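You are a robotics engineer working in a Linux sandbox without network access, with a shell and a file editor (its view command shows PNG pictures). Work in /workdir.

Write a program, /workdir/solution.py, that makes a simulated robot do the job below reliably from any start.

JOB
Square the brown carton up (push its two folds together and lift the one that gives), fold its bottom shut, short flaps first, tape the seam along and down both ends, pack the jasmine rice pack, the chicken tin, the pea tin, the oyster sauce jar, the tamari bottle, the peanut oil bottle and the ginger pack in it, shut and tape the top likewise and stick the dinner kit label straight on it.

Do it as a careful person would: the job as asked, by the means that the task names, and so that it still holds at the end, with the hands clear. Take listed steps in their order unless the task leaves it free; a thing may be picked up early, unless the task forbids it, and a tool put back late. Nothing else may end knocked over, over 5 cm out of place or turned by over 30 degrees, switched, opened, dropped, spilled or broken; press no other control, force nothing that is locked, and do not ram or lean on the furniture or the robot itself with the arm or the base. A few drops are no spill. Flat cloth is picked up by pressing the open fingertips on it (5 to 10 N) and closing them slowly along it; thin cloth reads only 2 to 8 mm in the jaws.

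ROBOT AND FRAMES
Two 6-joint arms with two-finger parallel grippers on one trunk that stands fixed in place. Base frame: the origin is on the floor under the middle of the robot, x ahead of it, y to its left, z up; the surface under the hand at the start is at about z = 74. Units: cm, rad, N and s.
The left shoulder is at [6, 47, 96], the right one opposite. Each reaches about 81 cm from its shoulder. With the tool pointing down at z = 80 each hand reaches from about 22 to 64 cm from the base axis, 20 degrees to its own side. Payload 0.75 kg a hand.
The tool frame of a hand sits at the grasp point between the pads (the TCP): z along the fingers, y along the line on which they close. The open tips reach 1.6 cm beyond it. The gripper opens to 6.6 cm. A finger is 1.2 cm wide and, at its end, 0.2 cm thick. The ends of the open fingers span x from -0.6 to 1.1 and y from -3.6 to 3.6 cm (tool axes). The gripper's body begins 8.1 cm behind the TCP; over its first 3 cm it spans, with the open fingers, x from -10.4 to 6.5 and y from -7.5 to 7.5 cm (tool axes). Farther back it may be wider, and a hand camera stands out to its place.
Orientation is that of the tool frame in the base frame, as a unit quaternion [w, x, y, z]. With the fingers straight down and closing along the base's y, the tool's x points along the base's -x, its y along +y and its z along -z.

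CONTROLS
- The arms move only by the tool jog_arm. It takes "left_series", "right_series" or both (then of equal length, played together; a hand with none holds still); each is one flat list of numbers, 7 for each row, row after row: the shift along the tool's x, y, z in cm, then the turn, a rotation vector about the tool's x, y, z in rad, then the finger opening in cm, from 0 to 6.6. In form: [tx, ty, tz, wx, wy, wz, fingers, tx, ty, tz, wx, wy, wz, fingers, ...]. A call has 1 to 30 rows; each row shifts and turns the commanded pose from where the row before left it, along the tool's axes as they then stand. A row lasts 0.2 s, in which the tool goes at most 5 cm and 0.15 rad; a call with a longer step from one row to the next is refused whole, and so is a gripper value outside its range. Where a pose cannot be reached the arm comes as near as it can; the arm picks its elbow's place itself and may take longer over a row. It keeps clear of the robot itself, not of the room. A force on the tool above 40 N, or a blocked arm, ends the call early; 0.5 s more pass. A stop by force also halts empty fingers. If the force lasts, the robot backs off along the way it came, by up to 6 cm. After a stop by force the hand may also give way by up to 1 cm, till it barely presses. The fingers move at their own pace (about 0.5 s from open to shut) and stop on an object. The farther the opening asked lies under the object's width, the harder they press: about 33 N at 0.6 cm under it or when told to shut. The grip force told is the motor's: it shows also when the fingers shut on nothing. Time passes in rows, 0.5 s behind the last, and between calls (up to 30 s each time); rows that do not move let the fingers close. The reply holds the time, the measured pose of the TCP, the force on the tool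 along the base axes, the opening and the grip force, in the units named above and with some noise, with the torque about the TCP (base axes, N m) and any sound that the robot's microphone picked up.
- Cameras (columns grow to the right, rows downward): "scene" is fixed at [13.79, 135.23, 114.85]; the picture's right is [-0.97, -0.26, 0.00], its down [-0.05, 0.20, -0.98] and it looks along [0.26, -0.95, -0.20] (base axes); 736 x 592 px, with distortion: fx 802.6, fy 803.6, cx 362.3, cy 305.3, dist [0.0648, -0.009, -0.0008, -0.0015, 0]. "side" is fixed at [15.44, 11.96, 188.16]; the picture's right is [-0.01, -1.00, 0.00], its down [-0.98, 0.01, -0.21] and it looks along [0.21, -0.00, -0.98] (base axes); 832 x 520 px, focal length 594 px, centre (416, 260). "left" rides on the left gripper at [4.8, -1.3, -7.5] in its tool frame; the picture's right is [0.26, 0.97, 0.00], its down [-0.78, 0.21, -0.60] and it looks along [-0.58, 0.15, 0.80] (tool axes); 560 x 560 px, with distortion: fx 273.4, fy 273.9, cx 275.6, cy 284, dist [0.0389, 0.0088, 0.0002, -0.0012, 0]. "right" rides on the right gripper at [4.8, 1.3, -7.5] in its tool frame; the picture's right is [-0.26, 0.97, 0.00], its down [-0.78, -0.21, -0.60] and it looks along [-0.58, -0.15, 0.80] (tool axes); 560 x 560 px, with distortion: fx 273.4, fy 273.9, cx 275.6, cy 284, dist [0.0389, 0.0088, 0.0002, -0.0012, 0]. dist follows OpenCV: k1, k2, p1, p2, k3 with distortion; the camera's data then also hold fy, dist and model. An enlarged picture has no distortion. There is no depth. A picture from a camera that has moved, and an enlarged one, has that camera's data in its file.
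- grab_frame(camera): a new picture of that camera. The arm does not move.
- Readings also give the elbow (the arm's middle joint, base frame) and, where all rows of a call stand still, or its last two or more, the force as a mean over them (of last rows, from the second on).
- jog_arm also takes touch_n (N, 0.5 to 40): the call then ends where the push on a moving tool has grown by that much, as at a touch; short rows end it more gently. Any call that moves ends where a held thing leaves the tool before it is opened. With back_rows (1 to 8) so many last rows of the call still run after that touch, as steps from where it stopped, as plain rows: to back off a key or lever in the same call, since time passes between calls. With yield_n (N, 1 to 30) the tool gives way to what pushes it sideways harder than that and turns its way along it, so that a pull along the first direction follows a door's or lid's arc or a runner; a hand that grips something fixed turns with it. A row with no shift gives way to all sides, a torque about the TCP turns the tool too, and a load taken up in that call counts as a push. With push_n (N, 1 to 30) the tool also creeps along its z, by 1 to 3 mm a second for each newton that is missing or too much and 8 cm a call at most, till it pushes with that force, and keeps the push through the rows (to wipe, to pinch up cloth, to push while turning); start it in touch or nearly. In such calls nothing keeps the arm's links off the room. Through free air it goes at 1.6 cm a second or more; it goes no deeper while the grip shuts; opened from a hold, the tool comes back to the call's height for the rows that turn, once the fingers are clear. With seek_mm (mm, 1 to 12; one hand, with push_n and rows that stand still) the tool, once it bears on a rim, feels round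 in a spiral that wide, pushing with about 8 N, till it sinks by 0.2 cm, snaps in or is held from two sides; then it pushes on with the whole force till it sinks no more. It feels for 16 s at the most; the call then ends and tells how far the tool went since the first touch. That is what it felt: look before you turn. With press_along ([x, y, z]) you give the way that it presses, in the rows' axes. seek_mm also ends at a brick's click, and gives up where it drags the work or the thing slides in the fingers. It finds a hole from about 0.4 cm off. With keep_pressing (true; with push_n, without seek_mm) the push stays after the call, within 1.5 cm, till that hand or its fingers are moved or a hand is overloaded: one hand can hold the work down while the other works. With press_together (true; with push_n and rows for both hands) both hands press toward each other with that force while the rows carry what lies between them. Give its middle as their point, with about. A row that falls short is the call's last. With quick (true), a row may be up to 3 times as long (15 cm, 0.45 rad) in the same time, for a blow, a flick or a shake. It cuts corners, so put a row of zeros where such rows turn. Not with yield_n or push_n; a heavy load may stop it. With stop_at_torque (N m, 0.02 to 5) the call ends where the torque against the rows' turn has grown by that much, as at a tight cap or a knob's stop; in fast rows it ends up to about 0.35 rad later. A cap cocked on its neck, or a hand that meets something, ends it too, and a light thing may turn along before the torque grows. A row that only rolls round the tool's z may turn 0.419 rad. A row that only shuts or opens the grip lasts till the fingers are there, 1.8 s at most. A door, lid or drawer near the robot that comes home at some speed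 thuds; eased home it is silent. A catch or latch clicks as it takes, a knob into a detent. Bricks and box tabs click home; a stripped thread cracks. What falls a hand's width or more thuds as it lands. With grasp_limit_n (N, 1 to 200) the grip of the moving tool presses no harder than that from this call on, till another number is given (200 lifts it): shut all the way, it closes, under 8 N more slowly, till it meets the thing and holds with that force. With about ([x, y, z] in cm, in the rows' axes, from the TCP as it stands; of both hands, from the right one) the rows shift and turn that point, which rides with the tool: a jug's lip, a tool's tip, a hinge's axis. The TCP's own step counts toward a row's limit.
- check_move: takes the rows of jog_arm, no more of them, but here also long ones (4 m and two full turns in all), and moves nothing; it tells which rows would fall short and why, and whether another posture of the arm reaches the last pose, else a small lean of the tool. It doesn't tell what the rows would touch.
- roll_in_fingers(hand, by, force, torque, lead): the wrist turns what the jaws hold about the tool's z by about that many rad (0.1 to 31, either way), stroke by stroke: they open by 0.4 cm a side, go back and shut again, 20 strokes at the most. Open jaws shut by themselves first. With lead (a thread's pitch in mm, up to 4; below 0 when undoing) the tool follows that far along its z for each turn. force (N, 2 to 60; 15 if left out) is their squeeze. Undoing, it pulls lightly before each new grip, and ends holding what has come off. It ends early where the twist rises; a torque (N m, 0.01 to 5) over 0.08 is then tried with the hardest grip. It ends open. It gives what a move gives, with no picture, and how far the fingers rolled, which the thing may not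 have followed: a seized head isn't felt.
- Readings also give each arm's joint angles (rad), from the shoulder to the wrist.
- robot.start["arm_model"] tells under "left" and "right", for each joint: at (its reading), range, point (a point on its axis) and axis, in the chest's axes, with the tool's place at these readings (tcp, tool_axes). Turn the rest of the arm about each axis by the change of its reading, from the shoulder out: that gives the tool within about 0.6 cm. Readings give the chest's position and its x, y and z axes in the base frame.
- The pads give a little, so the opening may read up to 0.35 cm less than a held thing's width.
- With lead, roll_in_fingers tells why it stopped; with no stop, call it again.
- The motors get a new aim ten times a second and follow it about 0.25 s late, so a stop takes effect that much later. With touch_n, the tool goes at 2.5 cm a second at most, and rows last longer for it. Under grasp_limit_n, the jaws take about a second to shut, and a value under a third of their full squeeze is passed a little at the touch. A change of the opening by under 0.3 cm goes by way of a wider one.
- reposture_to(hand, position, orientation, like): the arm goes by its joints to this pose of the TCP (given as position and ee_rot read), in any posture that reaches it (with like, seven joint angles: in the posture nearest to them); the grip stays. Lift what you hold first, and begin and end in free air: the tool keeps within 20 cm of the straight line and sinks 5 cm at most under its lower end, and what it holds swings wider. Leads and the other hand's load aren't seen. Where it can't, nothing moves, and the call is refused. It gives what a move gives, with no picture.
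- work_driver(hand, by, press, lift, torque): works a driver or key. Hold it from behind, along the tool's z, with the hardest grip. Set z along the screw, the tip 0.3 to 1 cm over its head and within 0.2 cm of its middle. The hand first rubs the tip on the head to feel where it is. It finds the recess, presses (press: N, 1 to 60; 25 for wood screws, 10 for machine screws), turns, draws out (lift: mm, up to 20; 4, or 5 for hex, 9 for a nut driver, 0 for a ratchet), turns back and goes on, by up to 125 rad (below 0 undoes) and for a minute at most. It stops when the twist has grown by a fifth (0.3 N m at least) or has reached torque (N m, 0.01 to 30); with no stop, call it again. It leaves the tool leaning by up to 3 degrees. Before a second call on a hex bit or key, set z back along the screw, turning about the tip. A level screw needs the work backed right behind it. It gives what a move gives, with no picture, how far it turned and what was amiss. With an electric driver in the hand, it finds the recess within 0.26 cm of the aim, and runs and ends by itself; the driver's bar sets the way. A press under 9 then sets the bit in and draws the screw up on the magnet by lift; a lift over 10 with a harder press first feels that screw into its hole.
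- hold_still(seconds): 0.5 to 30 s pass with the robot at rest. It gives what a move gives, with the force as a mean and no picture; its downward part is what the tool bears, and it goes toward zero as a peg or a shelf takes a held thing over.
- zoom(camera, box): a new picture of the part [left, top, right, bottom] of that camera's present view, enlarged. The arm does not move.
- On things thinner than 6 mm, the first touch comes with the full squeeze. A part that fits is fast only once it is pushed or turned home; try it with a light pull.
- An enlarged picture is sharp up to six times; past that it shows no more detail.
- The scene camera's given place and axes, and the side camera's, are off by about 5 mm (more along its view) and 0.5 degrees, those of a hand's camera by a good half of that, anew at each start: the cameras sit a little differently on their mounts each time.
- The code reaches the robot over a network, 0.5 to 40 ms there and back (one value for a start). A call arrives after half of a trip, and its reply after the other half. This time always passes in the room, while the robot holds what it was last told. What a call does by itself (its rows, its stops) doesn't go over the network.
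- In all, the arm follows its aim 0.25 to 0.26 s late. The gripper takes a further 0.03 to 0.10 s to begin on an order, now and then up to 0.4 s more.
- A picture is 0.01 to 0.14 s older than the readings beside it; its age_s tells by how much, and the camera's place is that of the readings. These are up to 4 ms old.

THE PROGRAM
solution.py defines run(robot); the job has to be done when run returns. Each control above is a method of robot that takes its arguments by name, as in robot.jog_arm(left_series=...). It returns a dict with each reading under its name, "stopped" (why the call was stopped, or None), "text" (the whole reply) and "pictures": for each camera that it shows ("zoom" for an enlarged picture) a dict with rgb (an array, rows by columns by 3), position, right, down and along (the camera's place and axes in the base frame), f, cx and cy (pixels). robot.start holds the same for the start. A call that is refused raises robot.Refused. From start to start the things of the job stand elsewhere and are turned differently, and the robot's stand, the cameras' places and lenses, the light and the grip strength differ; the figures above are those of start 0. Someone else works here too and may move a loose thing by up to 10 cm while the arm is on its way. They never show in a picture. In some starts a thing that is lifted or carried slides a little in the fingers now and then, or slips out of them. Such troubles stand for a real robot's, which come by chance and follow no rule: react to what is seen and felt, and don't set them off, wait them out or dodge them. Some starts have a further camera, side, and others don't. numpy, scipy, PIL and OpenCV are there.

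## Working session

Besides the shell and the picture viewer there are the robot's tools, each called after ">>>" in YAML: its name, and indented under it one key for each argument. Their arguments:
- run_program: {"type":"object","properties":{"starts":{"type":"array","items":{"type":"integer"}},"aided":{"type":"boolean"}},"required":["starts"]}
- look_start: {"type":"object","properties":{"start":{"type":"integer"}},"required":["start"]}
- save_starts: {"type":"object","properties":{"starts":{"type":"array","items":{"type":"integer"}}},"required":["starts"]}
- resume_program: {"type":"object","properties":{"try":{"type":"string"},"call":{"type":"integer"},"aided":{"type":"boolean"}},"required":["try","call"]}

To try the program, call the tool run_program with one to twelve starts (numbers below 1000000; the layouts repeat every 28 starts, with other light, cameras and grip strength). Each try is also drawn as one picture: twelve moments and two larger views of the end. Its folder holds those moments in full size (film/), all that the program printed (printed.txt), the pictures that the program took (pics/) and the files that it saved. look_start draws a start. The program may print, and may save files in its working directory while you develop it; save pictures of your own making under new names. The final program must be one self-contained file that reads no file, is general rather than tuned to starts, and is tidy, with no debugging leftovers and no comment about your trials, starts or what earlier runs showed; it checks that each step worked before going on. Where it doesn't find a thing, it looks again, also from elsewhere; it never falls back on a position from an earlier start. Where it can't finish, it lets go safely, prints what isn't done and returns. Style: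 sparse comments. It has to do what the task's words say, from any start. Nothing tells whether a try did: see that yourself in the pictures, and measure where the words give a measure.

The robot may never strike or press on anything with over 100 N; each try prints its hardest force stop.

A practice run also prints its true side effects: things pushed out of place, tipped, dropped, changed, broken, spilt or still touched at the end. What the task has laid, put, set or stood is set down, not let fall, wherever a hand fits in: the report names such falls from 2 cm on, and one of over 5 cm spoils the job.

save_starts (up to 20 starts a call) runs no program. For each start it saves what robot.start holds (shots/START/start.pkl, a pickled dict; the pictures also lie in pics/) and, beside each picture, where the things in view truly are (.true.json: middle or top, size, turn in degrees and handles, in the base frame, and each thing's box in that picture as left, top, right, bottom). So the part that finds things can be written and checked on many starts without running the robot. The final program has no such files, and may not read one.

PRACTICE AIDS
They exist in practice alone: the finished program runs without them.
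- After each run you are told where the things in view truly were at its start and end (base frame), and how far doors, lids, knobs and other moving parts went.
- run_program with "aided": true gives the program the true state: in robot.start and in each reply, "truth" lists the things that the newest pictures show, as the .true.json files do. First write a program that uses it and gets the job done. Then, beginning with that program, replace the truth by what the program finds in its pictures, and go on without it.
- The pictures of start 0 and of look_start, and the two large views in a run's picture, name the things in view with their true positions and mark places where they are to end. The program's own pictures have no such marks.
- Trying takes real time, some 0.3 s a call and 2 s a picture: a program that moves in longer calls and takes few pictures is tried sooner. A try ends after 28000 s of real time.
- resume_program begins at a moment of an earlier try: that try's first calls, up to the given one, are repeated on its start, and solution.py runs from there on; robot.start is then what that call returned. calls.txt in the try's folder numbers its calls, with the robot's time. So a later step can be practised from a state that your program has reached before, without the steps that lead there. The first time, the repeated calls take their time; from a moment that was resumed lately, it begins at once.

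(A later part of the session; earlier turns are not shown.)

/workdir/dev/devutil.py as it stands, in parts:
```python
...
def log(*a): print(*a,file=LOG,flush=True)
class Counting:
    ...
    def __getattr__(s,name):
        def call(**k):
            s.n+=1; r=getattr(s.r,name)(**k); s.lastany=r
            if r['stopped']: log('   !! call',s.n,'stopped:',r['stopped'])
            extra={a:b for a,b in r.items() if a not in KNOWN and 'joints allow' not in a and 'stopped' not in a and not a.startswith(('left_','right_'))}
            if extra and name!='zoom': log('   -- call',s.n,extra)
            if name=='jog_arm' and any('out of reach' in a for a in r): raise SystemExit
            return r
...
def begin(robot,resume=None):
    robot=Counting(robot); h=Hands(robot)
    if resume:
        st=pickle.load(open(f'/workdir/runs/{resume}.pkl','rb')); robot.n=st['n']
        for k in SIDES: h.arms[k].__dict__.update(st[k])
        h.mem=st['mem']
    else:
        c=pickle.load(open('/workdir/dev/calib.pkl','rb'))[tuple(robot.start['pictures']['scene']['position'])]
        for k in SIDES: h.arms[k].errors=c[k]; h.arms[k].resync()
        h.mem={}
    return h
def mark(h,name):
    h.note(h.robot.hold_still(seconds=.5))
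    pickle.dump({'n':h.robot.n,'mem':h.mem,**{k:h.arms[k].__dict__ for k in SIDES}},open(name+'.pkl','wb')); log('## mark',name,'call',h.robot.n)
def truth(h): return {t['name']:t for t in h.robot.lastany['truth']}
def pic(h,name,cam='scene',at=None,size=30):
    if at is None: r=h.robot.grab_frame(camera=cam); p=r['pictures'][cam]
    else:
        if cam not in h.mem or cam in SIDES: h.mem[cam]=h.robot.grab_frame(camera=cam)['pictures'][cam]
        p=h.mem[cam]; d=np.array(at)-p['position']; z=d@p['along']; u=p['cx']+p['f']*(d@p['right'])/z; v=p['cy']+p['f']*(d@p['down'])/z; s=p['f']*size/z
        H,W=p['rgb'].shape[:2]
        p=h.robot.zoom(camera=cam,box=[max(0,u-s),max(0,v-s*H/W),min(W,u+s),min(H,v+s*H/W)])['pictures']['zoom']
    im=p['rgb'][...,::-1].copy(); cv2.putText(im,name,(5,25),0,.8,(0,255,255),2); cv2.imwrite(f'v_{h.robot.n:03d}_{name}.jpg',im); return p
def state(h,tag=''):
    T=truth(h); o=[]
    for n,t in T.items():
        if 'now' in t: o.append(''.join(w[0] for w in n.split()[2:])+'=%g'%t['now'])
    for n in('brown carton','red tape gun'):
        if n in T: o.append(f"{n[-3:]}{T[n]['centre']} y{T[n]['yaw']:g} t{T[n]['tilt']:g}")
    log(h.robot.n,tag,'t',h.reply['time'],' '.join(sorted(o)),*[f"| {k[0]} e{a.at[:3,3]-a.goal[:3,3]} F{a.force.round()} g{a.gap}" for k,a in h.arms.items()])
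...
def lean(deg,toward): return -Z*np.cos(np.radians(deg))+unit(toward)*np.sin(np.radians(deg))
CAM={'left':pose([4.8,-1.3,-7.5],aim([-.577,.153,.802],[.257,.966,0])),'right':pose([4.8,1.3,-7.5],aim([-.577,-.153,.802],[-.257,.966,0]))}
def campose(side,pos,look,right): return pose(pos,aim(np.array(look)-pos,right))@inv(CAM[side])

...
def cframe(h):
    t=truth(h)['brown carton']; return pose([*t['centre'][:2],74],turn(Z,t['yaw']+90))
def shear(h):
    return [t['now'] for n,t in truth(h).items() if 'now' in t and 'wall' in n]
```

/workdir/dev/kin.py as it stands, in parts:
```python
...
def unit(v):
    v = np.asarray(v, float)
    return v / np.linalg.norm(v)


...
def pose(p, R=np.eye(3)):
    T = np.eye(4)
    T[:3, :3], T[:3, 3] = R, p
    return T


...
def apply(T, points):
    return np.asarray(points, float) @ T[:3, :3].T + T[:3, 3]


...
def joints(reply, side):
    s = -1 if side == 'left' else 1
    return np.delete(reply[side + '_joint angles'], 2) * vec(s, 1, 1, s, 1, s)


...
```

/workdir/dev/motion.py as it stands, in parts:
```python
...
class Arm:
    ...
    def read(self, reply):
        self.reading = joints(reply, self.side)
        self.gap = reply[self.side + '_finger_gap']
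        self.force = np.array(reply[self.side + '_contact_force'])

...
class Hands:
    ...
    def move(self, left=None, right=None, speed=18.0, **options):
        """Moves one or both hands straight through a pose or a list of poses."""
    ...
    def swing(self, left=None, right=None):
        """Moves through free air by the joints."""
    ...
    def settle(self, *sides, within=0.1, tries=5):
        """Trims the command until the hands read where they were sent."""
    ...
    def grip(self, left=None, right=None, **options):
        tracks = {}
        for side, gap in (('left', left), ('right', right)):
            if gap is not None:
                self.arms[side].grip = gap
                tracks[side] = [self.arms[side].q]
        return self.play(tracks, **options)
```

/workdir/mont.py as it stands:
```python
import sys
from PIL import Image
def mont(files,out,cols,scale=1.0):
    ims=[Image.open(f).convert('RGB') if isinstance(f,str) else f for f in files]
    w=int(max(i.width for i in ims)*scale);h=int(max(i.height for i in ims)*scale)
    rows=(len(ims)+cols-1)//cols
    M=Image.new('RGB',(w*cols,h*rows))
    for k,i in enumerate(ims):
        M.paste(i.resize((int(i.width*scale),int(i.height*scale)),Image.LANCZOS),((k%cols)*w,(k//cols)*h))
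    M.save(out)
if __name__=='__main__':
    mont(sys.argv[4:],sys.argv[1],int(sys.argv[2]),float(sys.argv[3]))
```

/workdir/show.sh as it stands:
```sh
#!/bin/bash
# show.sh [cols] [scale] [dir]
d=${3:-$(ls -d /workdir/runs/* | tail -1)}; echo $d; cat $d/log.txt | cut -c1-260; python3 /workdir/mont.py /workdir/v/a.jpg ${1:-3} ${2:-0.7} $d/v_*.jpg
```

```bash
cd /workdir; tail -3 runs/014_start10/log.txt | cut -c1-400; ./show.sh 2 0.8 runs/014_start26 | tail -12
```

```text
{'name': 'brown carton left wall', 'centre': [44.7, 6.0, 74.8], 'moves': 'turns', 'axis': [-1.0, 0.0, 0.0], 'pivot': [44.7, -2.0, 74.9], 'now': 2.0, 'shut_open': [90.0, 0.0]}
{'name': 'brown carton back top flap', 'centre': [54.3, -13.0, 75.1], 'handles': [[57.6, -13.0, 75.1]], 'moves': 'turns', 'axis': [0.0, 1.0, 0.0], 'pivot': [50.3, -13.0, 75.1], 'now': 0.0, 'shut_open': [90.0, 0.0]}
   -- call 2 {'right hand out of reach, approached as far as the arm can': 'row 22 (row 22: joint 6 at its end (1 is at the shoulder); short by 1.2 cm and 0.14 rad)'}
{'name': 'brown carton left bottom flap', 'centre': [35.5, 11.0, 74.8], 'handles': [[32.2, 8.4, 74.9]], 'moves': 'turns', 'axis': [0.0, -1.0, 0.03], 'pivot': [39.5, 11.0, 74.8], 'now': 0.0, 'shut_open': [90.0, 0.0]}
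{'name': 'brown carton back wall', 'centre': [44.7, -8.0, 75.1], 'moves': 'turns', 'axis': [-1.0, 0.0, 0.0], 'pivot': [44.7, -19.0, 74.9], 'now': 178.0, 'shut_open': [90.0, 0.0]}
{'name': 'brown carton left wall', 'centre': [44.7, 11.0, 74.8], 'moves': 'turns', 'axis': [-1.0, 0.0, 0.0], 'pivot': [44.7, 3.0, 74.9], 'now': 2.0, 'shut_open': [90.0, 0.0]}
{'name': 'brown carton back top flap', 'centre': [54.3, -8.0, 75.1], 'handles': [[57.6, -8.0, 75.1]], 'moves': 'turns', 'axis': [0.0, 1.0, 0.0], 'pivot': [50.3, -8.0, 75.1], 'now': 0.0, 'shut_open': [90.0, 0.0]}
3 down t 8.6 bw=178 fbf=0 gun[47.3, -32.7, 76.9] y9 t0 lbf=0 ltf=0 lw=2 ton[44.7, 8.0, 74.2] y-90 t0 | l e[-0.1  0.2 -0.2] F[-7.  3.  4.] g0.0 | r e[1.3 0.1 2.3] F[-14.  -9.  32.] g0.0
4 near t 9.3 bw=178 fbf=0 gun[47.5, -32.5, 76.9] y9 t0 lbf=0 ltf=0 lw=2 ton[44.7, 8.0, 74.2] y-90 t0 | l e[-0.1  0.1 -0.1] F[-6.  3.  4.] g0.0 | r e[ 1.5 -0.2  2.2] F[-13. -10.  29.] g0.0
   !! call 5 stopped: stopped in row 1 (right hand): the force on the tool passed its limit at 40 N (the readings are from after the stop); the commanded pose is now the measured one
5 settled t 10.2 btf=0 bw=178 gun[47.5, -32.4, 76.9] y9 t0 lbf=0 ltf=0 lw=2 ton[44.7, 8.0, 74.2] y-90 t0 | l e[0. 0. 0.] F[ 0. -1.  0.] g0.0 | r e[0. 0. 0.] F[-2.  1. -0.] g0.0
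6 touch t 12.6 btf=0 bw=178 gun[47.5, -31.8, 77.2] y9 t9 lbf=0 ltf=0 lw=2 ton[44.7, 7.6, 74.2] y-90 t0 | l e[-0.1 -0.   0.1] F[-6.  3.  3.] g0.0 | r e[1.4 0.  2.3] F[-7. -8. 28.] g0.0
11 sq1 t 14.4 btf=0 bw=178 lbf=0 lw=2 rtf=-0 rw=2 ton[44.8, 6.2, 74.2] y-91 t0 | l e[0.1 0.  0. ] F[-6.  5.  7.] g0.0 | r e[0.5 0.1 1.2] F[-7. -4.  2.] g0.0
12 sq2 t 16.1 bbf=0 btf=0 bw=178 lw=2 rtf=-0 rw=2 ton[44.8, 4.1, 74.2] y-90 t0 | l e[0.1 0.  0. ] F[-7.  6.  6.] g0.0 | r e[0.3 0.1 0.8] F[-7. -4.  2.] g0.0
## mark sq call 13
```

View /workdir/v/a.jpg

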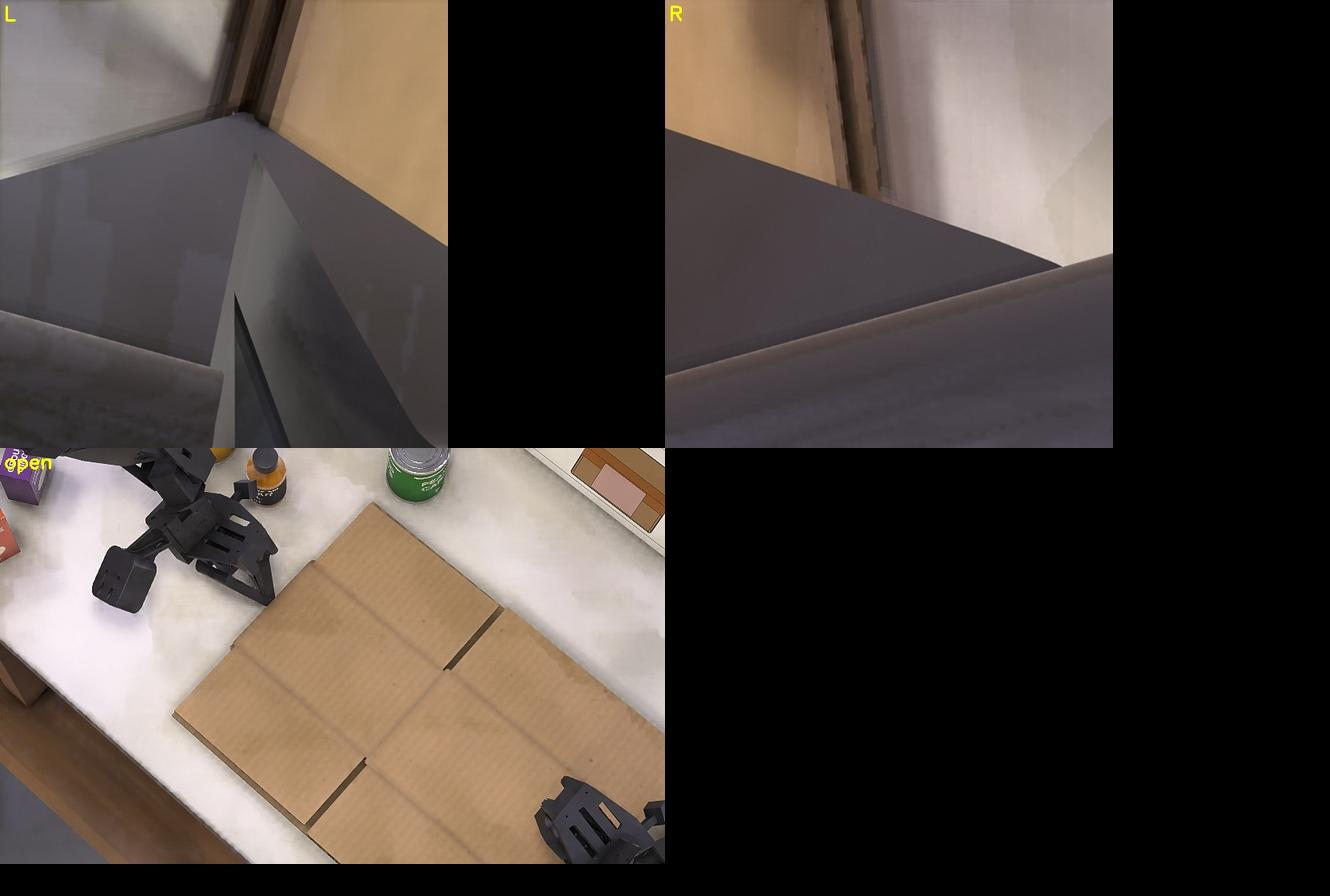

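```bash
cd /workdir; sed -i "s/return \[t\['now'\] for n,t in truth(h).items() if 'now' in t and 'wall' in n\]/return [180-t['now'] if 'back' in n else t['now'] for n,t in truth(h).items() if 'now' in t and 'wall' in n]/" dev/devutil.py
cat > solution.py <<'E'
import sys; sys.path.insert(0,'/workdir/dev')
from devutil import *
def run(robot):
    h=begin(robot); h.left.grip=h.right.grip=0
    h.grip(0,0)
    for k,(hA,hC) in enumerate([(.38,.9),(.38,1.05),(.38,.75),(.5,.9)]):
        F=cframe(h)
        def P(s,y,z,t=20):
            R=aim(lean(t,-s*Y),-s*Y); T=F@pose([0,y,z],R); return T@pose([-.8,0,-1.6])
        (h.move if k else h.swing)(P(1,13,6),P(-1,-29,6))
        h.move(P(1,11.8,hA),P(-1,-27.8,hC),speed=6)
        h.move(P(1,11.3,hA),P(-1,-27.3,hC),speed=3); state(h,'near'); h.settle(*SIDES,within=.06); state(h,'settled')
        h.move(P(1,10.5,hA),P(-1,-26.5,hC),speed=2); state(h,'touch')
        if k==0: pic(h,'L','left',apply(F,[0,11,.3]),1.5); pic(h,'R','right',apply(F,[0,-27,.9]),1.5)
        h.move(P(1,9,hA),P(-1,-25,hC+.5),speed=2); state(h,'sq1')
        h.move(P(1,7,hA),P(-1,-23,hC+1),speed=2); state(h,'sq2')
        mark(h,'sq')
        if max(np.abs(shear(h)))>5: pic(h,'open','side',F[:3,3],30); break
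        h.move(P(1,10,hA),P(-1,-26,hC),speed=4)
        h.move(P(1,13,hA),P(-1,-29,hC),speed=4)
E
```

```text
(no output)
```

>>> run_program:
  starts: [26]
  aided: true

```text
start 26: the program ran to its end; ended at 62 s after 61 calls; force stops 2, the hardest at 40 N; side effects: kit carton back is still touched; kit gun is still touched; picture: runs/015_start26/film.png
truly, at the start (base frame, cm): brown carton middle [44.7, 8.0, 74.2], turned -90.0 degrees; jasmine rice pack middle [31.3, 38.6, 78.4], turned 162.0 degrees; brown carton inside top [39.7, 8.0, 82.3], turned -90.0 degrees; chicken tin middle [53.1, 30.5, 77.0], turned 168.0 degrees; pea tin middle [63.1, 13.4, 77.7], turned 106.0 degrees; oyster sauce jar middle [35.6, 47.8, 77.3], turned -118.0 degrees; tamari bottle middle [61.1, 44.0, 78.5], turned 158.0 degrees; peanut oil bottle middle [52.9, 22.9, 78.0], turned 94.0 degrees; ginger pack middle [38.9, 40.2, 77.0], turned 29.0 degrees; dinner kit label middle [66.7, -31.0, 81.5], turned -90.0 degrees; brown carton back bottom flap middle [35.1, -8.0, 75.1], turned to 0.0 degrees (shut 90.0, open 0.0); brown carton front bottom flap middle [35.1, 8.0, 74.2], turned to 0.0 degrees (shut 90.0, open 0.0); brown carton left bottom flap middle [35.5, 11.0, 74.8], turned to 0.0 degrees (shut 90.0, open 0.0); brown carton back wall middle [44.7, -8.0, 75.1], turned to 178.0 degrees (shut 90.0, open 0.0); brown carton left wall middle [44.7, 11.0, 74.8], turned to 2.0 degrees (shut 90.0, open 0.0); brown carton back top flap middle [54.3, -8.0, 75.1], turned to 0.0 degrees (shut 90.0, open 0.0)
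truly, at the end (base frame, cm): brown carton middle [46.3, -3.9, 74.6], turned -90.0 degrees; jasmine rice pack middle [31.3, 38.6, 78.4], turned 162.0 degrees; brown carton inside top [41.4, -4.2, 82.7], turned -90.0 degrees; chicken tin middle [53.1, 30.5, 77.0], turned 168.0 degrees; pea tin middle [63.2, 13.5, 77.7], turned 107.0 degrees; oyster sauce jar middle [35.6, 47.8, 77.3], turned -118.0 degrees; tamari bottle middle [61.1, 44.0, 78.5], turned 158.0 degrees; peanut oil bottle middle [52.9, 22.9, 78.0], turned 95.0 degrees; ginger pack middle [38.9, 40.2, 77.0], turned 29.0 degrees; dinner kit label middle [66.7, -31.0, 81.5], turned -90.0 degrees; brown carton back wall middle [46.3, -19.9, 74.9], turned to 178.0 degrees (shut 90.0, open 0.0); red tape gun middle [47.7, -37.3, 76.9], turned 2.0 degrees; brown carton back bottom flap middle [36.7, -19.9, 74.9], turned to 0.0 degrees (shut 90.0, open 0.0); brown carton back top flap middle [55.9, -19.9, 74.9], turned to 0.0 degrees (shut 90.0, open 0.0); brown carton left wall middle [46.3, -0.9, 75.3], turned to 2.0 degrees (shut 90.0, open 0.0); brown carton left top flap middle [55.6, -0.9, 75.3], turned to 0.0 degrees (shut 90.0, open 0.0)
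truly, parts that move: brown carton back bottom flap turns from 90 (shut) to 0 (open) degrees: 0 at the start, 0 to 0 on the way, 0 at the end; brown carton front bottom flap turns from 90 (shut) to 0 (open) degrees: 0 at the start, 0 to 0 on the way, 0 at the end; brown carton left bottom flap turns from 90 (shut) to 0 (open) degrees: 0 at the start, 0 to 0 on the way, 0 at the end; brown carton back wall turns from 90 (shut) to 0 (open) degrees: 178 at the start, 176.8 to 178 on the way, 178 at the end; brown carton left wall turns from 90 (shut) to 0 (open) degrees: 2 at the start, 2 to 3.2 on the way, 2 at the end; brown carton back top flap turns from 90 (shut) to 0 (open) degrees: 0 at the start, 0 to 0 on the way, 0 at the end; brown carton left top flap turns from 90 (shut) to 0 (open) degrees: 0 at the start, 0 to 0 on the way, 0 at the end; brown carton front top flap turns from 90 (shut) to 0 (open) degrees: 0 at the start, 0 to 0 on the way, 0 at the end
```

```bash
cd /workdir; ./show.sh 3 0.7
```

```text
/workdir/runs/015_start26
4 near t 6.9 bbf=0 bw=178 gun[46.1, -33.6, 76.9] y10 t0 lbf=0 ltf=0 lw=2 ton[44.7, 8.0, 74.2] y-90 t0 | l e[0.  0.2 0. ] F[-6.  7.  7.] g0.0 | r e[ 0.  -0.1 -0.2] F[-8. -5.  4.] g0.0
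9 settled t 10.8 bw=178 fbf=0 gun[46.1, -33.6, 76.9] y10 t0 lbf=0 ltf=0 lw=2 ton[44.7, 8.0, 74.2] y-90 t0 | l e[-0.1 -0.2 -0. ] F[-4.  2.  3.] g0.0 | r e[ 0.1  0.1 -0.1] F[5. 2. 0.] g0.0
10 touch t 12.1 bbf=0 bw=178 gun[46.1, -33.6, 76.9] y10 t0 lbf=0 ltf=0 lw=2 ton[44.8, 8.0, 74.2] y-90 t0 | l e[0.1 0.5 0. ] F[-9.  7.  5.] g0.0 | r e[-0.1 -0.6 -0.1] F[-8. -6.  2.] g0.0
15 sq1 t 13.5 bw=178 lbf=0 ltf=0 lw=2 rbf=-0 rtf=0 ton[45.0, 6.6, 74.2] y-91 t0 | l e[0.4 0.8 0.2] F[-6.  5.  9.] g0.0 | r e[-0.3 -0.8 -0. ] F[-8. -4.  3.] g0.0
16 sq2 t 15.2 bbf=0 btf=0 bw=178 lw=2 rbf=-0 rtf=0 ton[44.9, 4.7, 74.2] y-90 t0 | l e[0.1 0.4 0.4] F[-8.  8.  6.] g0.0 | r e[-0.2 -0.3  0.1] F[-10.  -5.   1.] g0.0
## mark sq call 17
22 near t 22.2 bw=178 gun[47.0, -34.0, 77.2] y2 t9 lbf=0 ltf=0 lw=2 rbf=0 ton[44.9, 2.7, 74.2] y-90 t0 | l e[-0.2  0.  -0.1] F[-7.  5.  3.] g0.0 | r e[0.1 0.1 0.2] F[-10.  -4.   6.] g0.0
27 settled t 25.8 bw=178 gun[47.0, -34.8, 76.9] y2 t0 lbf=0 ltf=0 lw=2 rbf=0 ton[44.9, 2.7, 74.2] y-90 t0 | l e[ 0.  -0.2 -0.1] F[ 6. -5.  3.] g0.0 | r e[-0.2 -0.1 -0.3] F[ 7.  3. -1.] g0.0
28 touch t 26.9 bw=178 gun[47.0, -34.8, 76.9] y2 t0 lbf=0 ltf=0 lw=2 rbf=0 ton[44.9, 2.8, 74.2] y-90 t0 | l e[-0.1  0.6 -0.1] F[-8.  6.  2.] g0.0 | r e[-0.4 -0.5 -0.3] F[-1. -2. -0.] g0.0
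29 sq1 t 28.3 bw=178 gun[47.0, -34.8, 76.9] y2 t0 lbf=0 ltf=0 lw=2 rbf=0 ton[45.4, 2.7, 74.2] y-91 t0 | l e[ 0.4  1.9 -0. ] F[-10.  20.   8.] g0.0 | r e[-0.2 -2.1 -0.6] F[ -8. -17.  -0.] g0.0
   !! call 30 stopped: stopped in row 6 (left hand): the force on the tool passed its limit at 40 N (the readings are from after the stop); the commanded pose is now the measured one
30 sq2 t 29.9 bw=178 gun[47.0, -34.8, 76.9] y2 t0 lbf=0 ltf=0 lw=2 rbf=0 ton[45.9, 1.8, 74.2] y-90 t0 | l e[0. 0. 0.] F[-7.  4.  3.] g0.0 | r e[0. 0. 0.] F[1. 0. 1.] g0.0
## mark sq call 31
36 near t 36.3 bw=178 gun[47.3, -35.9, 76.9] y0 t0 ltf=0 lw=2 rbf=0 rtf=0 ton[46.1, 1.7, 74.2] y-91 t0 | l e[ 0.4  0.8 -0.1] F[-9.  8.  5.] g0.0 | r e[-0.1  0.1  0. ] F[-8. -3.  3.] g0.0
41 settled t 40.0 bw=178 gun[47.3, -36.0, 76.9] y0 t0 lbf=0 ltf=0 lw=2 rbf=0 ton[46.1, 1.7, 74.2] y-91 t0 | l e[ 0. -0. -0.] F[-1.  2.  4.] g0.0 | r e[-0.   0.1 -0.1] F[5. 2. 2.] g0.0
42 touch t 41.3 bw=178 gun[47.3, -36.0, 76.9] y0 t0 lbf=0 ltf=0 lw=2 rbf=0 ton[46.1, 1.6, 74.2] y-91 t0 | l e[-0.   0.5 -0. ] F[-9.  9.  4.] g0.0 | r e[-0.1 -0.6 -0.2] F[ 0. -3.  1.] g0.0
43 sq1 t 42.6 bw=177.5 gun[47.3, -36.0, 76.9] y0 t0 lbf=0 ltf=0 lw=2.5 rbf=0 ton[46.7, 1.5, 74.2] y-92 t0 | l e[0.8 1.8 0. ] F[-12.  21.   9.] g0.0 | r e[ 0.1 -2.2 -0.5] F[-10. -18.   2.] g0.0
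   !! call 44 stopped: stopped in row 6 (left hand): the force on the tool passed its limit at 40 N (the readings are from after the stop); the commanded pose is now the measured one
44 sq2 t 44.3 bw=176.8 gun[47.3, -36.0, 76.9] y0 t0 lbf=0 ltf=0 lw=3.2 rbf=0 ton[47.2, 1.4, 74.2] y-92 t0 | l e[0. 0. 0.] F[ 6. -2.  5.] g0.0 | r e[0. 0. 0.] F[ 0. -1. -0.] g0.0
## mark sq call 45
50 near t 50.8 bw=178 gun[47.7, -37.2, 76.9] y2 t0 lbf=0 ltf=0 lw=2 rbf=0 ton[46.5, 1.7, 74.2] y-91 t0 | l e[-0.2 -0.2 -0.1] F[-9.  7.  2.] g0.0 | r e[-0.1  0.1 -0.1] F[-9. -2.  4.] g0.0
55 settled t 54.4 bw=178 gun[47.7, -37.2, 76.9] y2 t0 lbf=0 ltf=0 lw=2 rbf=0 ton[46.5, 1.6, 74.2] y-91 t0 | l e[ 0.1  0.  -0.1] F[ 4. -3.  0.] g0.0 | r e[-0.1 -0.  -0.1] F[-8. -2.  1.] g0.0
56 touch t 55.6 bw=178 gun[47.7, -37.2, 76.9] y2 t0 ltf=0 lw=2 rbf=0 rtf=0 ton[46.5, 1.4, 74.2] y-91 t0 | l e[-0.   0.3  0. ] F[-10.   7.   2.] g0.0 | r e[ 0.4 -0.2  0.3] F[-9. -4.  2.] g0.0
57 sq1 t 56.9 bbf=0 bw=178 gun[47.7, -37.2, 76.9] y2 t0 lw=2 rbf=0 rtf=0 ton[46.4, 0.0, 74.2] y-90 t0 | l e[-0.2  0.4 -0.1] F[-9.  7.  2.] g0.0 | r e[ 0.1 -0.1  0.2] F[-9. -4.  3.] g0.0
58 sq2 t 58.6 bbf=0 btf=0 bw=178 lw=2 rbf=0 rtf=0 ton[46.5, -2.2, 74.2] y-91 t0 | l e[-0.1  0.2 -0.1] F[-10.   8.   1.] g0.0 | r e[-0.  -0.2  0.2] F[-9. -4.  2.] g0.0
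## mark sq call 59
```

```bash
cd /workdir; cat > solution.py <<'E'
import sys; sys.path.insert(0,'/workdir/dev')
from devutil import *
def run(robot):
    h=begin(robot); h.left.grip=h.right.grip=0
    h.grip(0,0)
    for k,(hA,hC) in enumerate([(.38,.75),(.38,.55),(.2,.7)]):
        F=cframe(h)
        def P(s,y,z,t=20):
            R=aim(lean(t,-s*Y),-s*Y); T=F@pose([0,y,z],R); return T@pose([-.8,0,-1.6])
        if not k: h.swing(P(1,13,6),P(-1,-29,6))
        h.move(P(1,11.8,hA),P(-1,-27.8,hC),speed=6)
        h.move(P(1,10.5,hA),P(-1,-26.5,hC),speed=2); state(h,'touch')
        h.move(P(1,8.5,hA),P(-1,-24.5,hC),speed=2); state(h,'sq')
        for a in (5,8,12):
            c,s=np.cos(np.radians(a)),np.sin(np.radians(a))
            h.move(P(1,8.5,hA),P(-1,-11-16*c+2.5,hC-.56+16*s),speed=2); state(h,a)
        mark(h,'sq')
        if max(np.abs(shear(h)))>5: pic(h,'open','side',F[:3,3],30); break
        h.move(P(1,10,hA),P(-1,-26,hC),speed=4)
        h.move(P(1,12,hA),P(-1,-28,hC),speed=4)
E
```

```text
(no output)
```

>>> run_program:
  starts: [26]
  aided: true

```text
start 26: the program ran to its end; ended at 14 s after 11 calls; force stops 0; side effects: kit carton is still touched; kit carton right is still touched; kit carton back is still touched; kit carton left is still touched; picture: runs/016_start26/film.png
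truly, at the start (base frame, cm): brown carton middle [44.7, 8.0, 74.2], turned -90.0 degrees; jasmine rice pack middle [31.3, 38.6, 78.4], turned 162.0 degrees; brown carton inside top [39.7, 8.0, 82.3], turned -90.0 degrees; chicken tin middle [53.1, 30.5, 77.0], turned 168.0 degrees; pea tin middle [63.1, 13.4, 77.7], turned 106.0 degrees; oyster sauce jar middle [35.6, 47.8, 77.3], turned -118.0 degrees; tamari bottle middle [61.1, 44.0, 78.5], turned 158.0 degrees; peanut oil bottle middle [52.9, 22.9, 78.0], turned 94.0 degrees; ginger pack middle [38.9, 40.2, 77.0], turned 29.0 degrees; dinner kit label middle [66.7, -31.0, 81.5], turned -90.0 degrees; brown carton back bottom flap middle [35.1, -8.0, 75.1], turned to 0.0 degrees (shut 90.0, open 0.0); brown carton front bottom flap middle [35.1, 8.0, 74.2], turned to 0.0 degrees (shut 90.0, open 0.0); brown carton left bottom flap middle [35.5, 11.0, 74.8], turned to 0.0 degrees (shut 90.0, open 0.0); brown carton back wall middle [44.7, -8.0, 75.1], turned to 178.0 degrees (shut 90.0, open 0.0); brown carton left wall middle [44.7, 11.0, 74.8], turned to 2.0 degrees (shut 90.0, open 0.0); brown carton back top flap middle [54.3, -8.0, 75.1], turned to 0.0 degrees (shut 90.0, open 0.0)
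truly, at the end (base frame, cm): brown carton middle [45.3, 7.9, 74.2], turned -92.0 degrees; jasmine rice pack middle [31.3, 38.6, 78.4], turned 162.0 degrees; brown carton inside top [40.3, 8.1, 82.4], turned -92.0 degrees; chicken tin middle [53.1, 30.5, 77.0], turned 168.0 degrees; pea tin middle [63.1, 13.4, 77.7], turned 106.0 degrees; oyster sauce jar middle [35.6, 47.8, 77.3], turned -118.0 degrees; tamari bottle middle [61.1, 44.0, 78.5], turned 158.0 degrees; peanut oil bottle middle [52.9, 22.9, 78.0], turned 94.0 degrees; ginger pack middle [38.9, 40.2, 77.0], turned 29.0 degrees; dinner kit label middle [66.7, -31.0, 81.5], turned -90.0 degrees; brown carton left wall middle [45.4, 11.0, 75.7], turned to 7.8 degrees (shut 90.0, open 0.0); brown carton back wall middle [44.7, -7.9, 76.7], turned to 172.2 degrees (shut 90.0, open 0.0); brown carton right top flap middle [53.8, -11.4, 75.3], turned to -0.0 degrees (shut 90.0, open 0.0); brown carton left bottom flap middle [36.2, 11.4, 75.7], turned to 0.0 degrees (shut 90.0, open 0.0); brown carton left top flap middle [54.7, 10.7, 75.7], turned to 0.0 degrees (shut 90.0, open 0.0); red tape gun middle [46.1, -33.6, 76.9], turned 10.0 degrees
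truly, parts that move: brown carton back bottom flap turns from 90 (shut) to 0 (open) degrees: 0 at the start, 0 to 0 on the way, 0 at the end; brown carton front bottom flap turns from 90 (shut) to 0 (open) degrees: 0 at the start, 0 to 0 on the way, 0 at the end; brown carton left bottom flap turns from 90 (shut) to 0 (open) degrees: 0 at the start, 0 to 0 on the way, 0 at the end; brown carton back wall turns from 90 (shut) to 0 (open) degrees: 178 at the start, 172.2 to 178 on the way, 172.2 at the end; brown carton left wall turns from 90 (shut) to 0 (open) degrees: 2 at the start, 2 to 7.8 on the way, 7.8 at the end; brown carton back top flap turns from 90 (shut) to 0 (open) degrees: 0 at the start, 0 to 0 on the way, 0 at the end; brown carton left top flap turns from 90 (shut) to 0 (open) degrees: 0 at the start, 0 to 0 on the way, 0 at the end; brown carton right top flap turns from 90 (shut) to 0 (open) degrees: -0 at the start, -0 to -0 on the way, -0 at the end
```

```bash
cd /workdir; ./show.sh 3 0.7
```

```text
/workdir/runs/016_start26
4 touch t 7.5 btf=0 bw=178 gun[46.1, -33.6, 76.9] y10 t0 lbf=0 ltf=0 lw=2 ton[44.8, 8.0, 74.2] y-90 t0 | l e[ 0.2  0.6 -0. ] F[-7.  9.  4.] g0.0 | r e[ 0.2 -0.5 -0.2] F[ -8. -10.   5.] g0.0
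5 sq t 9.3 btf=0 bw=178 gun[46.1, -33.6, 76.9] y10 t0 lbf=0 ltf=0 lw=2 ton[45.2, 8.0, 74.2] y-92 t0 | l e[ 0.9  2.5 -0. ] F[-14.  28.  16.] g0.0 | r e[ 1.1 -2.4 -0.3] F[-12. -27.  11.] g0.0
6 5 t 10.4 btf=0 bw=178 gun[46.1, -33.6, 76.9] y10 t0 lbf=0 ltf=0 lw=2 ton[45.3, 8.0, 74.2] y-92 t0 | l e[ 1.   2.5 -0.1] F[-10.  27.  14.] g0.0 | r e[ 0.8 -2.5 -1. ] F[  4. -18.  -6.] g0.0
7 8 t 11.5 btf=0 bw=176.4 gun[46.1, -33.6, 76.9] y10 t0 lbf=0 ltf=0 lw=3.6 ton[45.3, 8.0, 74.2] y-92 t0 | l e[ 1.1  2.5 -0. ] F[-10.  26.  14.] g0.0 | r e[ 0.7 -2.7 -1.4] F[  2. -19.  -6.] g0.0
8 12 t 12.6 btf=0 bw=172.4 gun[46.1, -33.6, 76.9] y10 t0 lbf=0 ltf=0 lw=7.6 ton[45.3, 7.9, 74.2] y-92 t0 | l e[ 1.1  2.5 -0. ] F[-9. 24. 13.] g0.0 | r e[ 0.6 -2.7 -1.4] F[ -3. -20.  -6.] g0.0
## mark sq call 9
```

```bash
cd /workdir; python3 - <<'E'
s=open('dev/devutil.py').read()
s=s.replace('''            if r['stopped']: log(''','''            if name=='jog_arm' and hasattr(s,'h'):
                s.rec.append({k:(s.h.arms[k].sent.copy(),joints(r,k),r[k+'_contact_force'],r[k+'_wrist_torque'],s.h.arms[k].drag.copy()) for k in SIDES}); pickle.dump(s.rec,open('rec.pk','wb'))
            if r['stopped']: log(''')
s=s.replace("h=Hands(robot)\n","h=Hands(robot); robot.h=h; robot.rec=[]\n")
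open('dev/devutil.py','w').write(s)
E
cat > solution.py <<'E'
import sys; sys.path.insert(0,'/workdir/dev')
from devutil import *
def run(robot):
    h=begin(robot,'016_start26/sq'); F=pose([44.7,8,74]); hA,hC=.38,.75
    def P(s,y,z,t=20):
        R=aim(lean(t,-s*Y),-s*Y); T=F@pose([0,y,z],R); return T@pose([-.8,0,-1.6])
    def go(a,sq,tl,tr=20):
        c,s=np.cos(np.radians(a)),np.sin(np.radians(a))
        h.move(P(1,11-sq,1.1*np.sin(np.radians(tl)),tl),P(-1,-11-16*c+sq,hC-.56+16*s,tr),speed=4); state(h,a)
    for a,sq,tl in((20,1.5,20),(35,1,20),(50,.7,22),(65,.5,26),(80,.4,32),(90,.3,35)): go(a,sq,tl)
    pic(h,'90','scene',F[:3,3]+[0,0,8],25); pic(h,'90','side',F[:3,3],30)
    mark(h,'up')
    h.move(right=P(-1,-14,16)); state(h); h.move(right=P(-1,-22,18)); state(h); h.move(right=P(-1,-30,22)); state(h)
    mark(h,'free'); state(h)
    g=vec(52,-31,77)
    for n,p,r in(('top',g+[-3,0,22],-Y),('l',g+[2,17,12],X),('r',g+[-4,-17,12],X)):
        try: h.swing(right=campose('right',p,g,r if n!='l' else -X)); pic(h,n,'right',g,12)
        except Trouble as e: log(e)
    state(h)
E
```

```text
(no output)
```

>>> resume_program:
  try: "016_start26"
  call: 9
  aided: true

```text
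start 26: the program ran to its end; ended at 35 s after 21 calls; force stops 0; side effects: none; picture: runs/017_start26/film.png
truly, at the start (base frame, cm): brown carton middle [44.7, 8.0, 74.2], turned -90.0 degrees; jasmine rice pack middle [31.3, 38.6, 78.4], turned 162.0 degrees; brown carton inside top [39.7, 8.0, 82.3], turned -90.0 degrees; chicken tin middle [53.1, 30.5, 77.0], turned 168.0 degrees; pea tin middle [63.1, 13.4, 77.7], turned 106.0 degrees; oyster sauce jar middle [35.6, 47.8, 77.3], turned -118.0 degrees; tamari bottle middle [61.1, 44.0, 78.5], turned 158.0 degrees; peanut oil bottle middle [52.9, 22.9, 78.0], turned 94.0 degrees; ginger pack middle [38.9, 40.2, 77.0], turned 29.0 degrees; dinner kit label middle [66.7, -31.0, 81.5], turned -90.0 degrees; brown carton back bottom flap middle [35.1, -8.0, 75.1], turned to 0.0 degrees (shut 90.0, open 0.0); brown carton front bottom flap middle [35.1, 8.0, 74.2], turned to 0.0 degrees (shut 90.0, open 0.0); brown carton left bottom flap middle [35.5, 11.0, 74.8], turned to 0.0 degrees (shut 90.0, open 0.0); brown carton back wall middle [44.7, -8.0, 75.1], turned to 178.0 degrees (shut 90.0, open 0.0); brown carton left wall middle [44.7, 11.0, 74.8], turned to 2.0 degrees (shut 90.0, open 0.0); brown carton back top flap middle [54.3, -8.0, 75.1], turned to 0.0 degrees (shut 90.0, open 0.0)
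truly, at the end (base frame, cm): brown carton middle [44.4, 7.6, 74.2], turned -90.0 degrees; jasmine rice pack middle [31.3, 38.6, 78.4], turned 162.0 degrees; brown carton inside top [39.5, 7.6, 82.3], turned -90.0 degrees; chicken tin middle [53.1, 30.5, 77.0], turned 168.0 degrees; pea tin middle [63.1, 13.4, 77.7], turned 106.0 degrees; oyster sauce jar middle [35.6, 47.8, 77.3], turned -118.0 degrees; tamari bottle middle [61.1, 44.0, 78.5], turned 158.0 degrees; peanut oil bottle middle [52.9, 22.9, 78.0], turned 94.0 degrees; ginger pack middle [38.9, 40.2, 77.0], turned 29.0 degrees; dinner kit label middle [66.7, -31.0, 81.5], turned -90.0 degrees; brown carton left wall middle [44.5, 12.1, 79.0], turned to 33.9 degrees (shut 90.0, open 0.0); red tape gun middle [46.1, -33.6, 76.9], turned 10.0 degrees; brown carton left top flap middle [53.7, 12.0, 79.0], turned to 0.0 degrees (shut 90.0, open 0.0); brown carton left bottom flap middle [35.2, 12.1, 79.0], turned to 0.0 degrees (shut 90.0, open 0.0); brown carton front top flap middle [54.1, 7.5, 74.2], turned to 0.0 degrees (shut 90.0, open 0.0); brown carton front bottom flap middle [34.8, 7.7, 74.2], turned to 0.0 degrees (shut 90.0, open 0.0)
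truly, parts that move: brown carton back bottom flap turns from 90 (shut) to 0 (open) degrees: 0 at the start, 0 to 0 on the way, 0 at the end; brown carton front bottom flap turns from 90 (shut) to 0 (open) degrees: 0 at the start, 0 to 0 on the way, 0 at the end; brown carton left bottom flap turns from 90 (shut) to 0 (open) degrees: 0 at the start, 0 to 0 on the way, 0 at the end; brown carton back wall turns from 90 (shut) to 0 (open) degrees: 178 at the start, 87.7 to 178 on the way, 146.1 at the end; brown carton left wall turns from 90 (shut) to 0 (open) degrees: 2 at the start, 2 to 92.3 on the way, 33.9 at the end; brown carton back top flap turns from 90 (shut) to 0 (open) degrees: 0 at the start, 0 to 0 on the way, 0 at the end; brown carton left top flap turns from 90 (shut) to 0 (open) degrees: 0 at the start, 0 to 0 on the way, 0 at the end; brown carton front top flap turns from 90 (shut) to 0 (open) degrees: 0 at the start, 0 to 0 on the way, 0 at the end
```

```bash
cd /workdir; ./show.sh 3 0.8
```

```text
/workdir/runs/017_start26
10 20 t 14.8 btf=0 bw=162.6 gun[46.1, -33.6, 76.9] y10 t0 lbf=0 ltf=0 lw=17.4 ton[45.3, 7.9, 74.2] y-92 t0 | l e[ 1.   1.5 -0. ] F[10.  7.  4.] g0.0 | r e[ 0.7 -1.8 -0.9] F[  2. -11.  -4.] g0.02
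11 35 t 16.3 btf=0 bw=145.2 ftf=0 lbf=0 ltf=0 lw=34.8 ton[45.1, 7.9, 74.2] y-91 t0 | l e[ 0.7  1.1 -0. ] F[12.  2. -1.] g0.0 | r e[ 0.5 -1.1 -0.2] F[-2. -8. -4.] g0.02
12 50 t 17.8 bbf=0 btf=0 bw=129.2 lbf=0 ltf=0 lw=50.8 ton[45.0, 7.9, 74.3] y-91 t0 | l e[0.5 0.8 0. ] F[11.  2.  0.] g0.0 | r e[ 0.3 -0.7 -0.1] F[-0. -6. -4.] g0.02
13 65 t 19.5 bbf=0 btf=0 bw=113.2 lbf=0 ltf=0 lw=66.8 ton[44.7, 7.7, 74.4] y-90 t1 | l e[ 0.1  0.4 -0. ] F[ 5. -0. -4.] g0.0 | r e[ 0.2 -0.5 -0.1] F[-10. -10.   1.] g0.02
14 80 t 21.3 bbf=0 btf=0 bw=96.4 lbf=0 ltf=0 lw=83.6 ton[44.5, 7.6, 74.6] y-91 t2 | l e[-0.   0.2  0.2] F[ 1. -0.  1.] g0.0 | r e[ 0.2 -0.2  0. ] F[-11. -11.  -2.] g0.02
15 90 t 22.7 bbf=0 btf=0 bw=87.9 lbf=0 ltf=0 lw=92.1 ton[44.4, 7.7, 74.6] y-90 t1 | l e[-0.1  0.2  0. ] F[1. 1. 5.] g0.0 | r e[ 0.1 -0.2  0.1] F[-11. -13.  -2.] g0.02
## mark up call 20
21  t 24.8 bw=98.7 lbf=0 ltf=0 lw=81.3 rtf=-0 rw=81.3 ton[44.4, 7.7, 74.4] y-90 t1 | l e[-0.1  0.2 -0. ] F[ 0. -0.  6.] g0.0 | r e[ 0.1 -0.1 -0.3] F[12.  8.  2.] g0.02
22  t 25.9 bw=146.1 ftf=0 lbf=0 ltf=0 lw=33.9 rw=33.9 ton[44.4, 7.6, 74.2] y-90 t0 | l e[-0.1  0.2 -0. ] F[-0.  1.  7.] g0.0 | r e[-0.1  0.3 -0.6] F[11.  7.  0.] g0.02
23  t 27.0 bw=146.1 fbf=0 ftf=0 lbf=0 ltf=0 lw=33.9 ton[44.4, 7.6, 74.2] y-90 t0 | l e[-0.1  0.2 -0. ] F[0. 1. 7.] g0.0 | r e[-0.   0.1 -0.4] F[11.  4.  0.] g0.02
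## mark free call 24
24  t 28.0 bw=146.1 fbf=0 ftf=0 lbf=0 ltf=0 lw=33.9 ton[44.4, 7.6, 74.2] y-90 t0 | l e[-0.1  0.2 -0. ] F[1. 1. 7.] g0.0 | r e[-0.1  0.  -0.4] F[ 9.  5. -1.] g0.02
the right hand cannot reach [ 53. -22.  84.]
30  t 35.3 fbf=0 ftf=0 gun[46.1, -33.6, 76.9] y10 t0 lbf=0 ltf=0 lw=33.9 ton[44.4, 7.6, 74.2] y-90 t0 | l e[-0.1  0.2 -0. ] F[1. 1. 7.] g0.0 | r e[-0.1  0.7  0.8] F[-9.  9. 15.] g0.02
```

View /workdir/v/a.jpg

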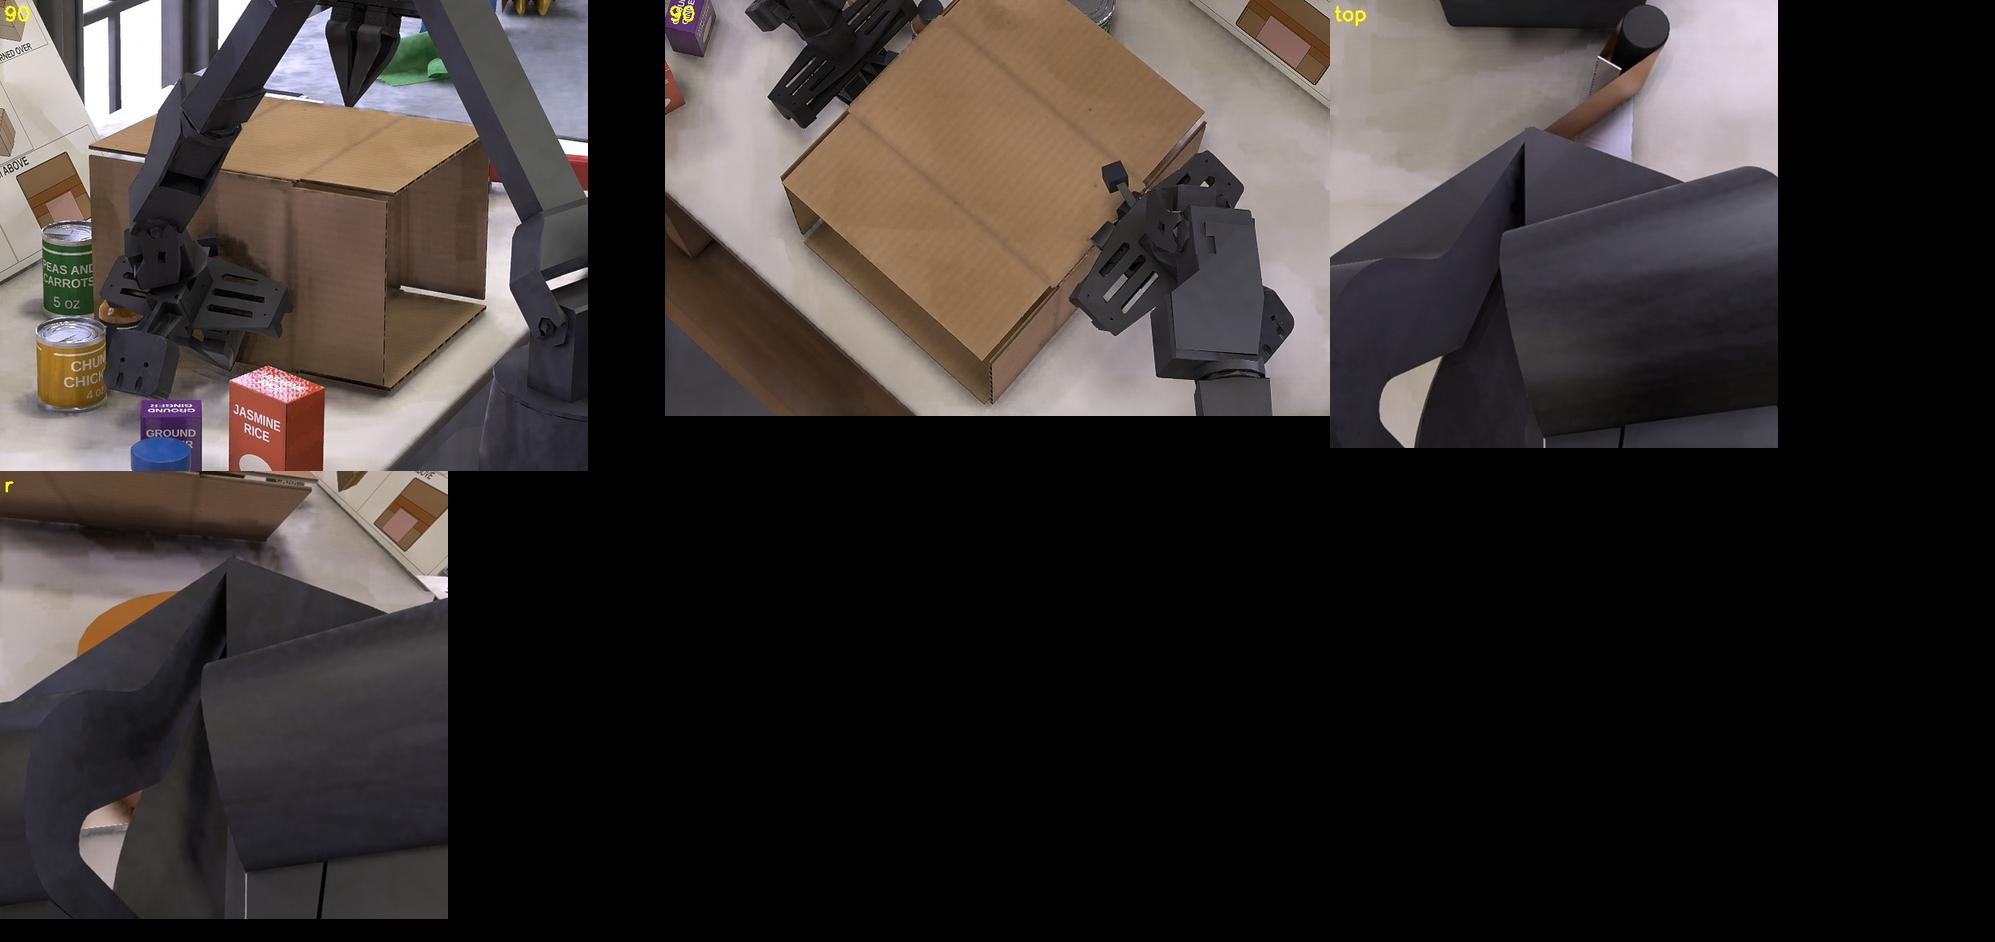

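```bash
cd /workdir
cat >> dev/devutil.py <<'E'
def view(side,target,dist,z,x):
    """tool pose with the target in the clear upper half of the hand camera"""
    R=aim(z,x); return pose(np.array(target)-R@(CAM[side][:3,3]+dist*unit([-.12,0,1])),R)
E
cat > solution.py <<'E'
import sys; sys.path.insert(0,'/workdir/dev')
from devutil import *
def run(robot):
    h=begin(robot); g=vec(47,-33,77); out={}
    for n,t,d,z,x,s in(('top',g,28,-Z,X,16),('head',vec(56,-30,77),18,-Z,X,7),('r',g,26,lean(45,[.3,1,0]),Z,16),('l',vec(52,-30,77),22,lean(45,[.2,-1,0]),Z,11),('f',vec(57,-30,77),20,lean(35,[-.35,-1,0]),Z,6),('b',g,26,lean(50,[1,.2,0]),Z,10)):
        try: h.swing(right=view('right',t,d,z,x)); out[n]=(pic(h,n,'right',t,s),h.right.reading.copy(),h.right.at)
        except Trouble as e: log(n,e)
    state(h); log(truth(h)['red tape gun']); pickle.dump(out,open('gun.pk','wb'))
E
```

```text
(no output)
```

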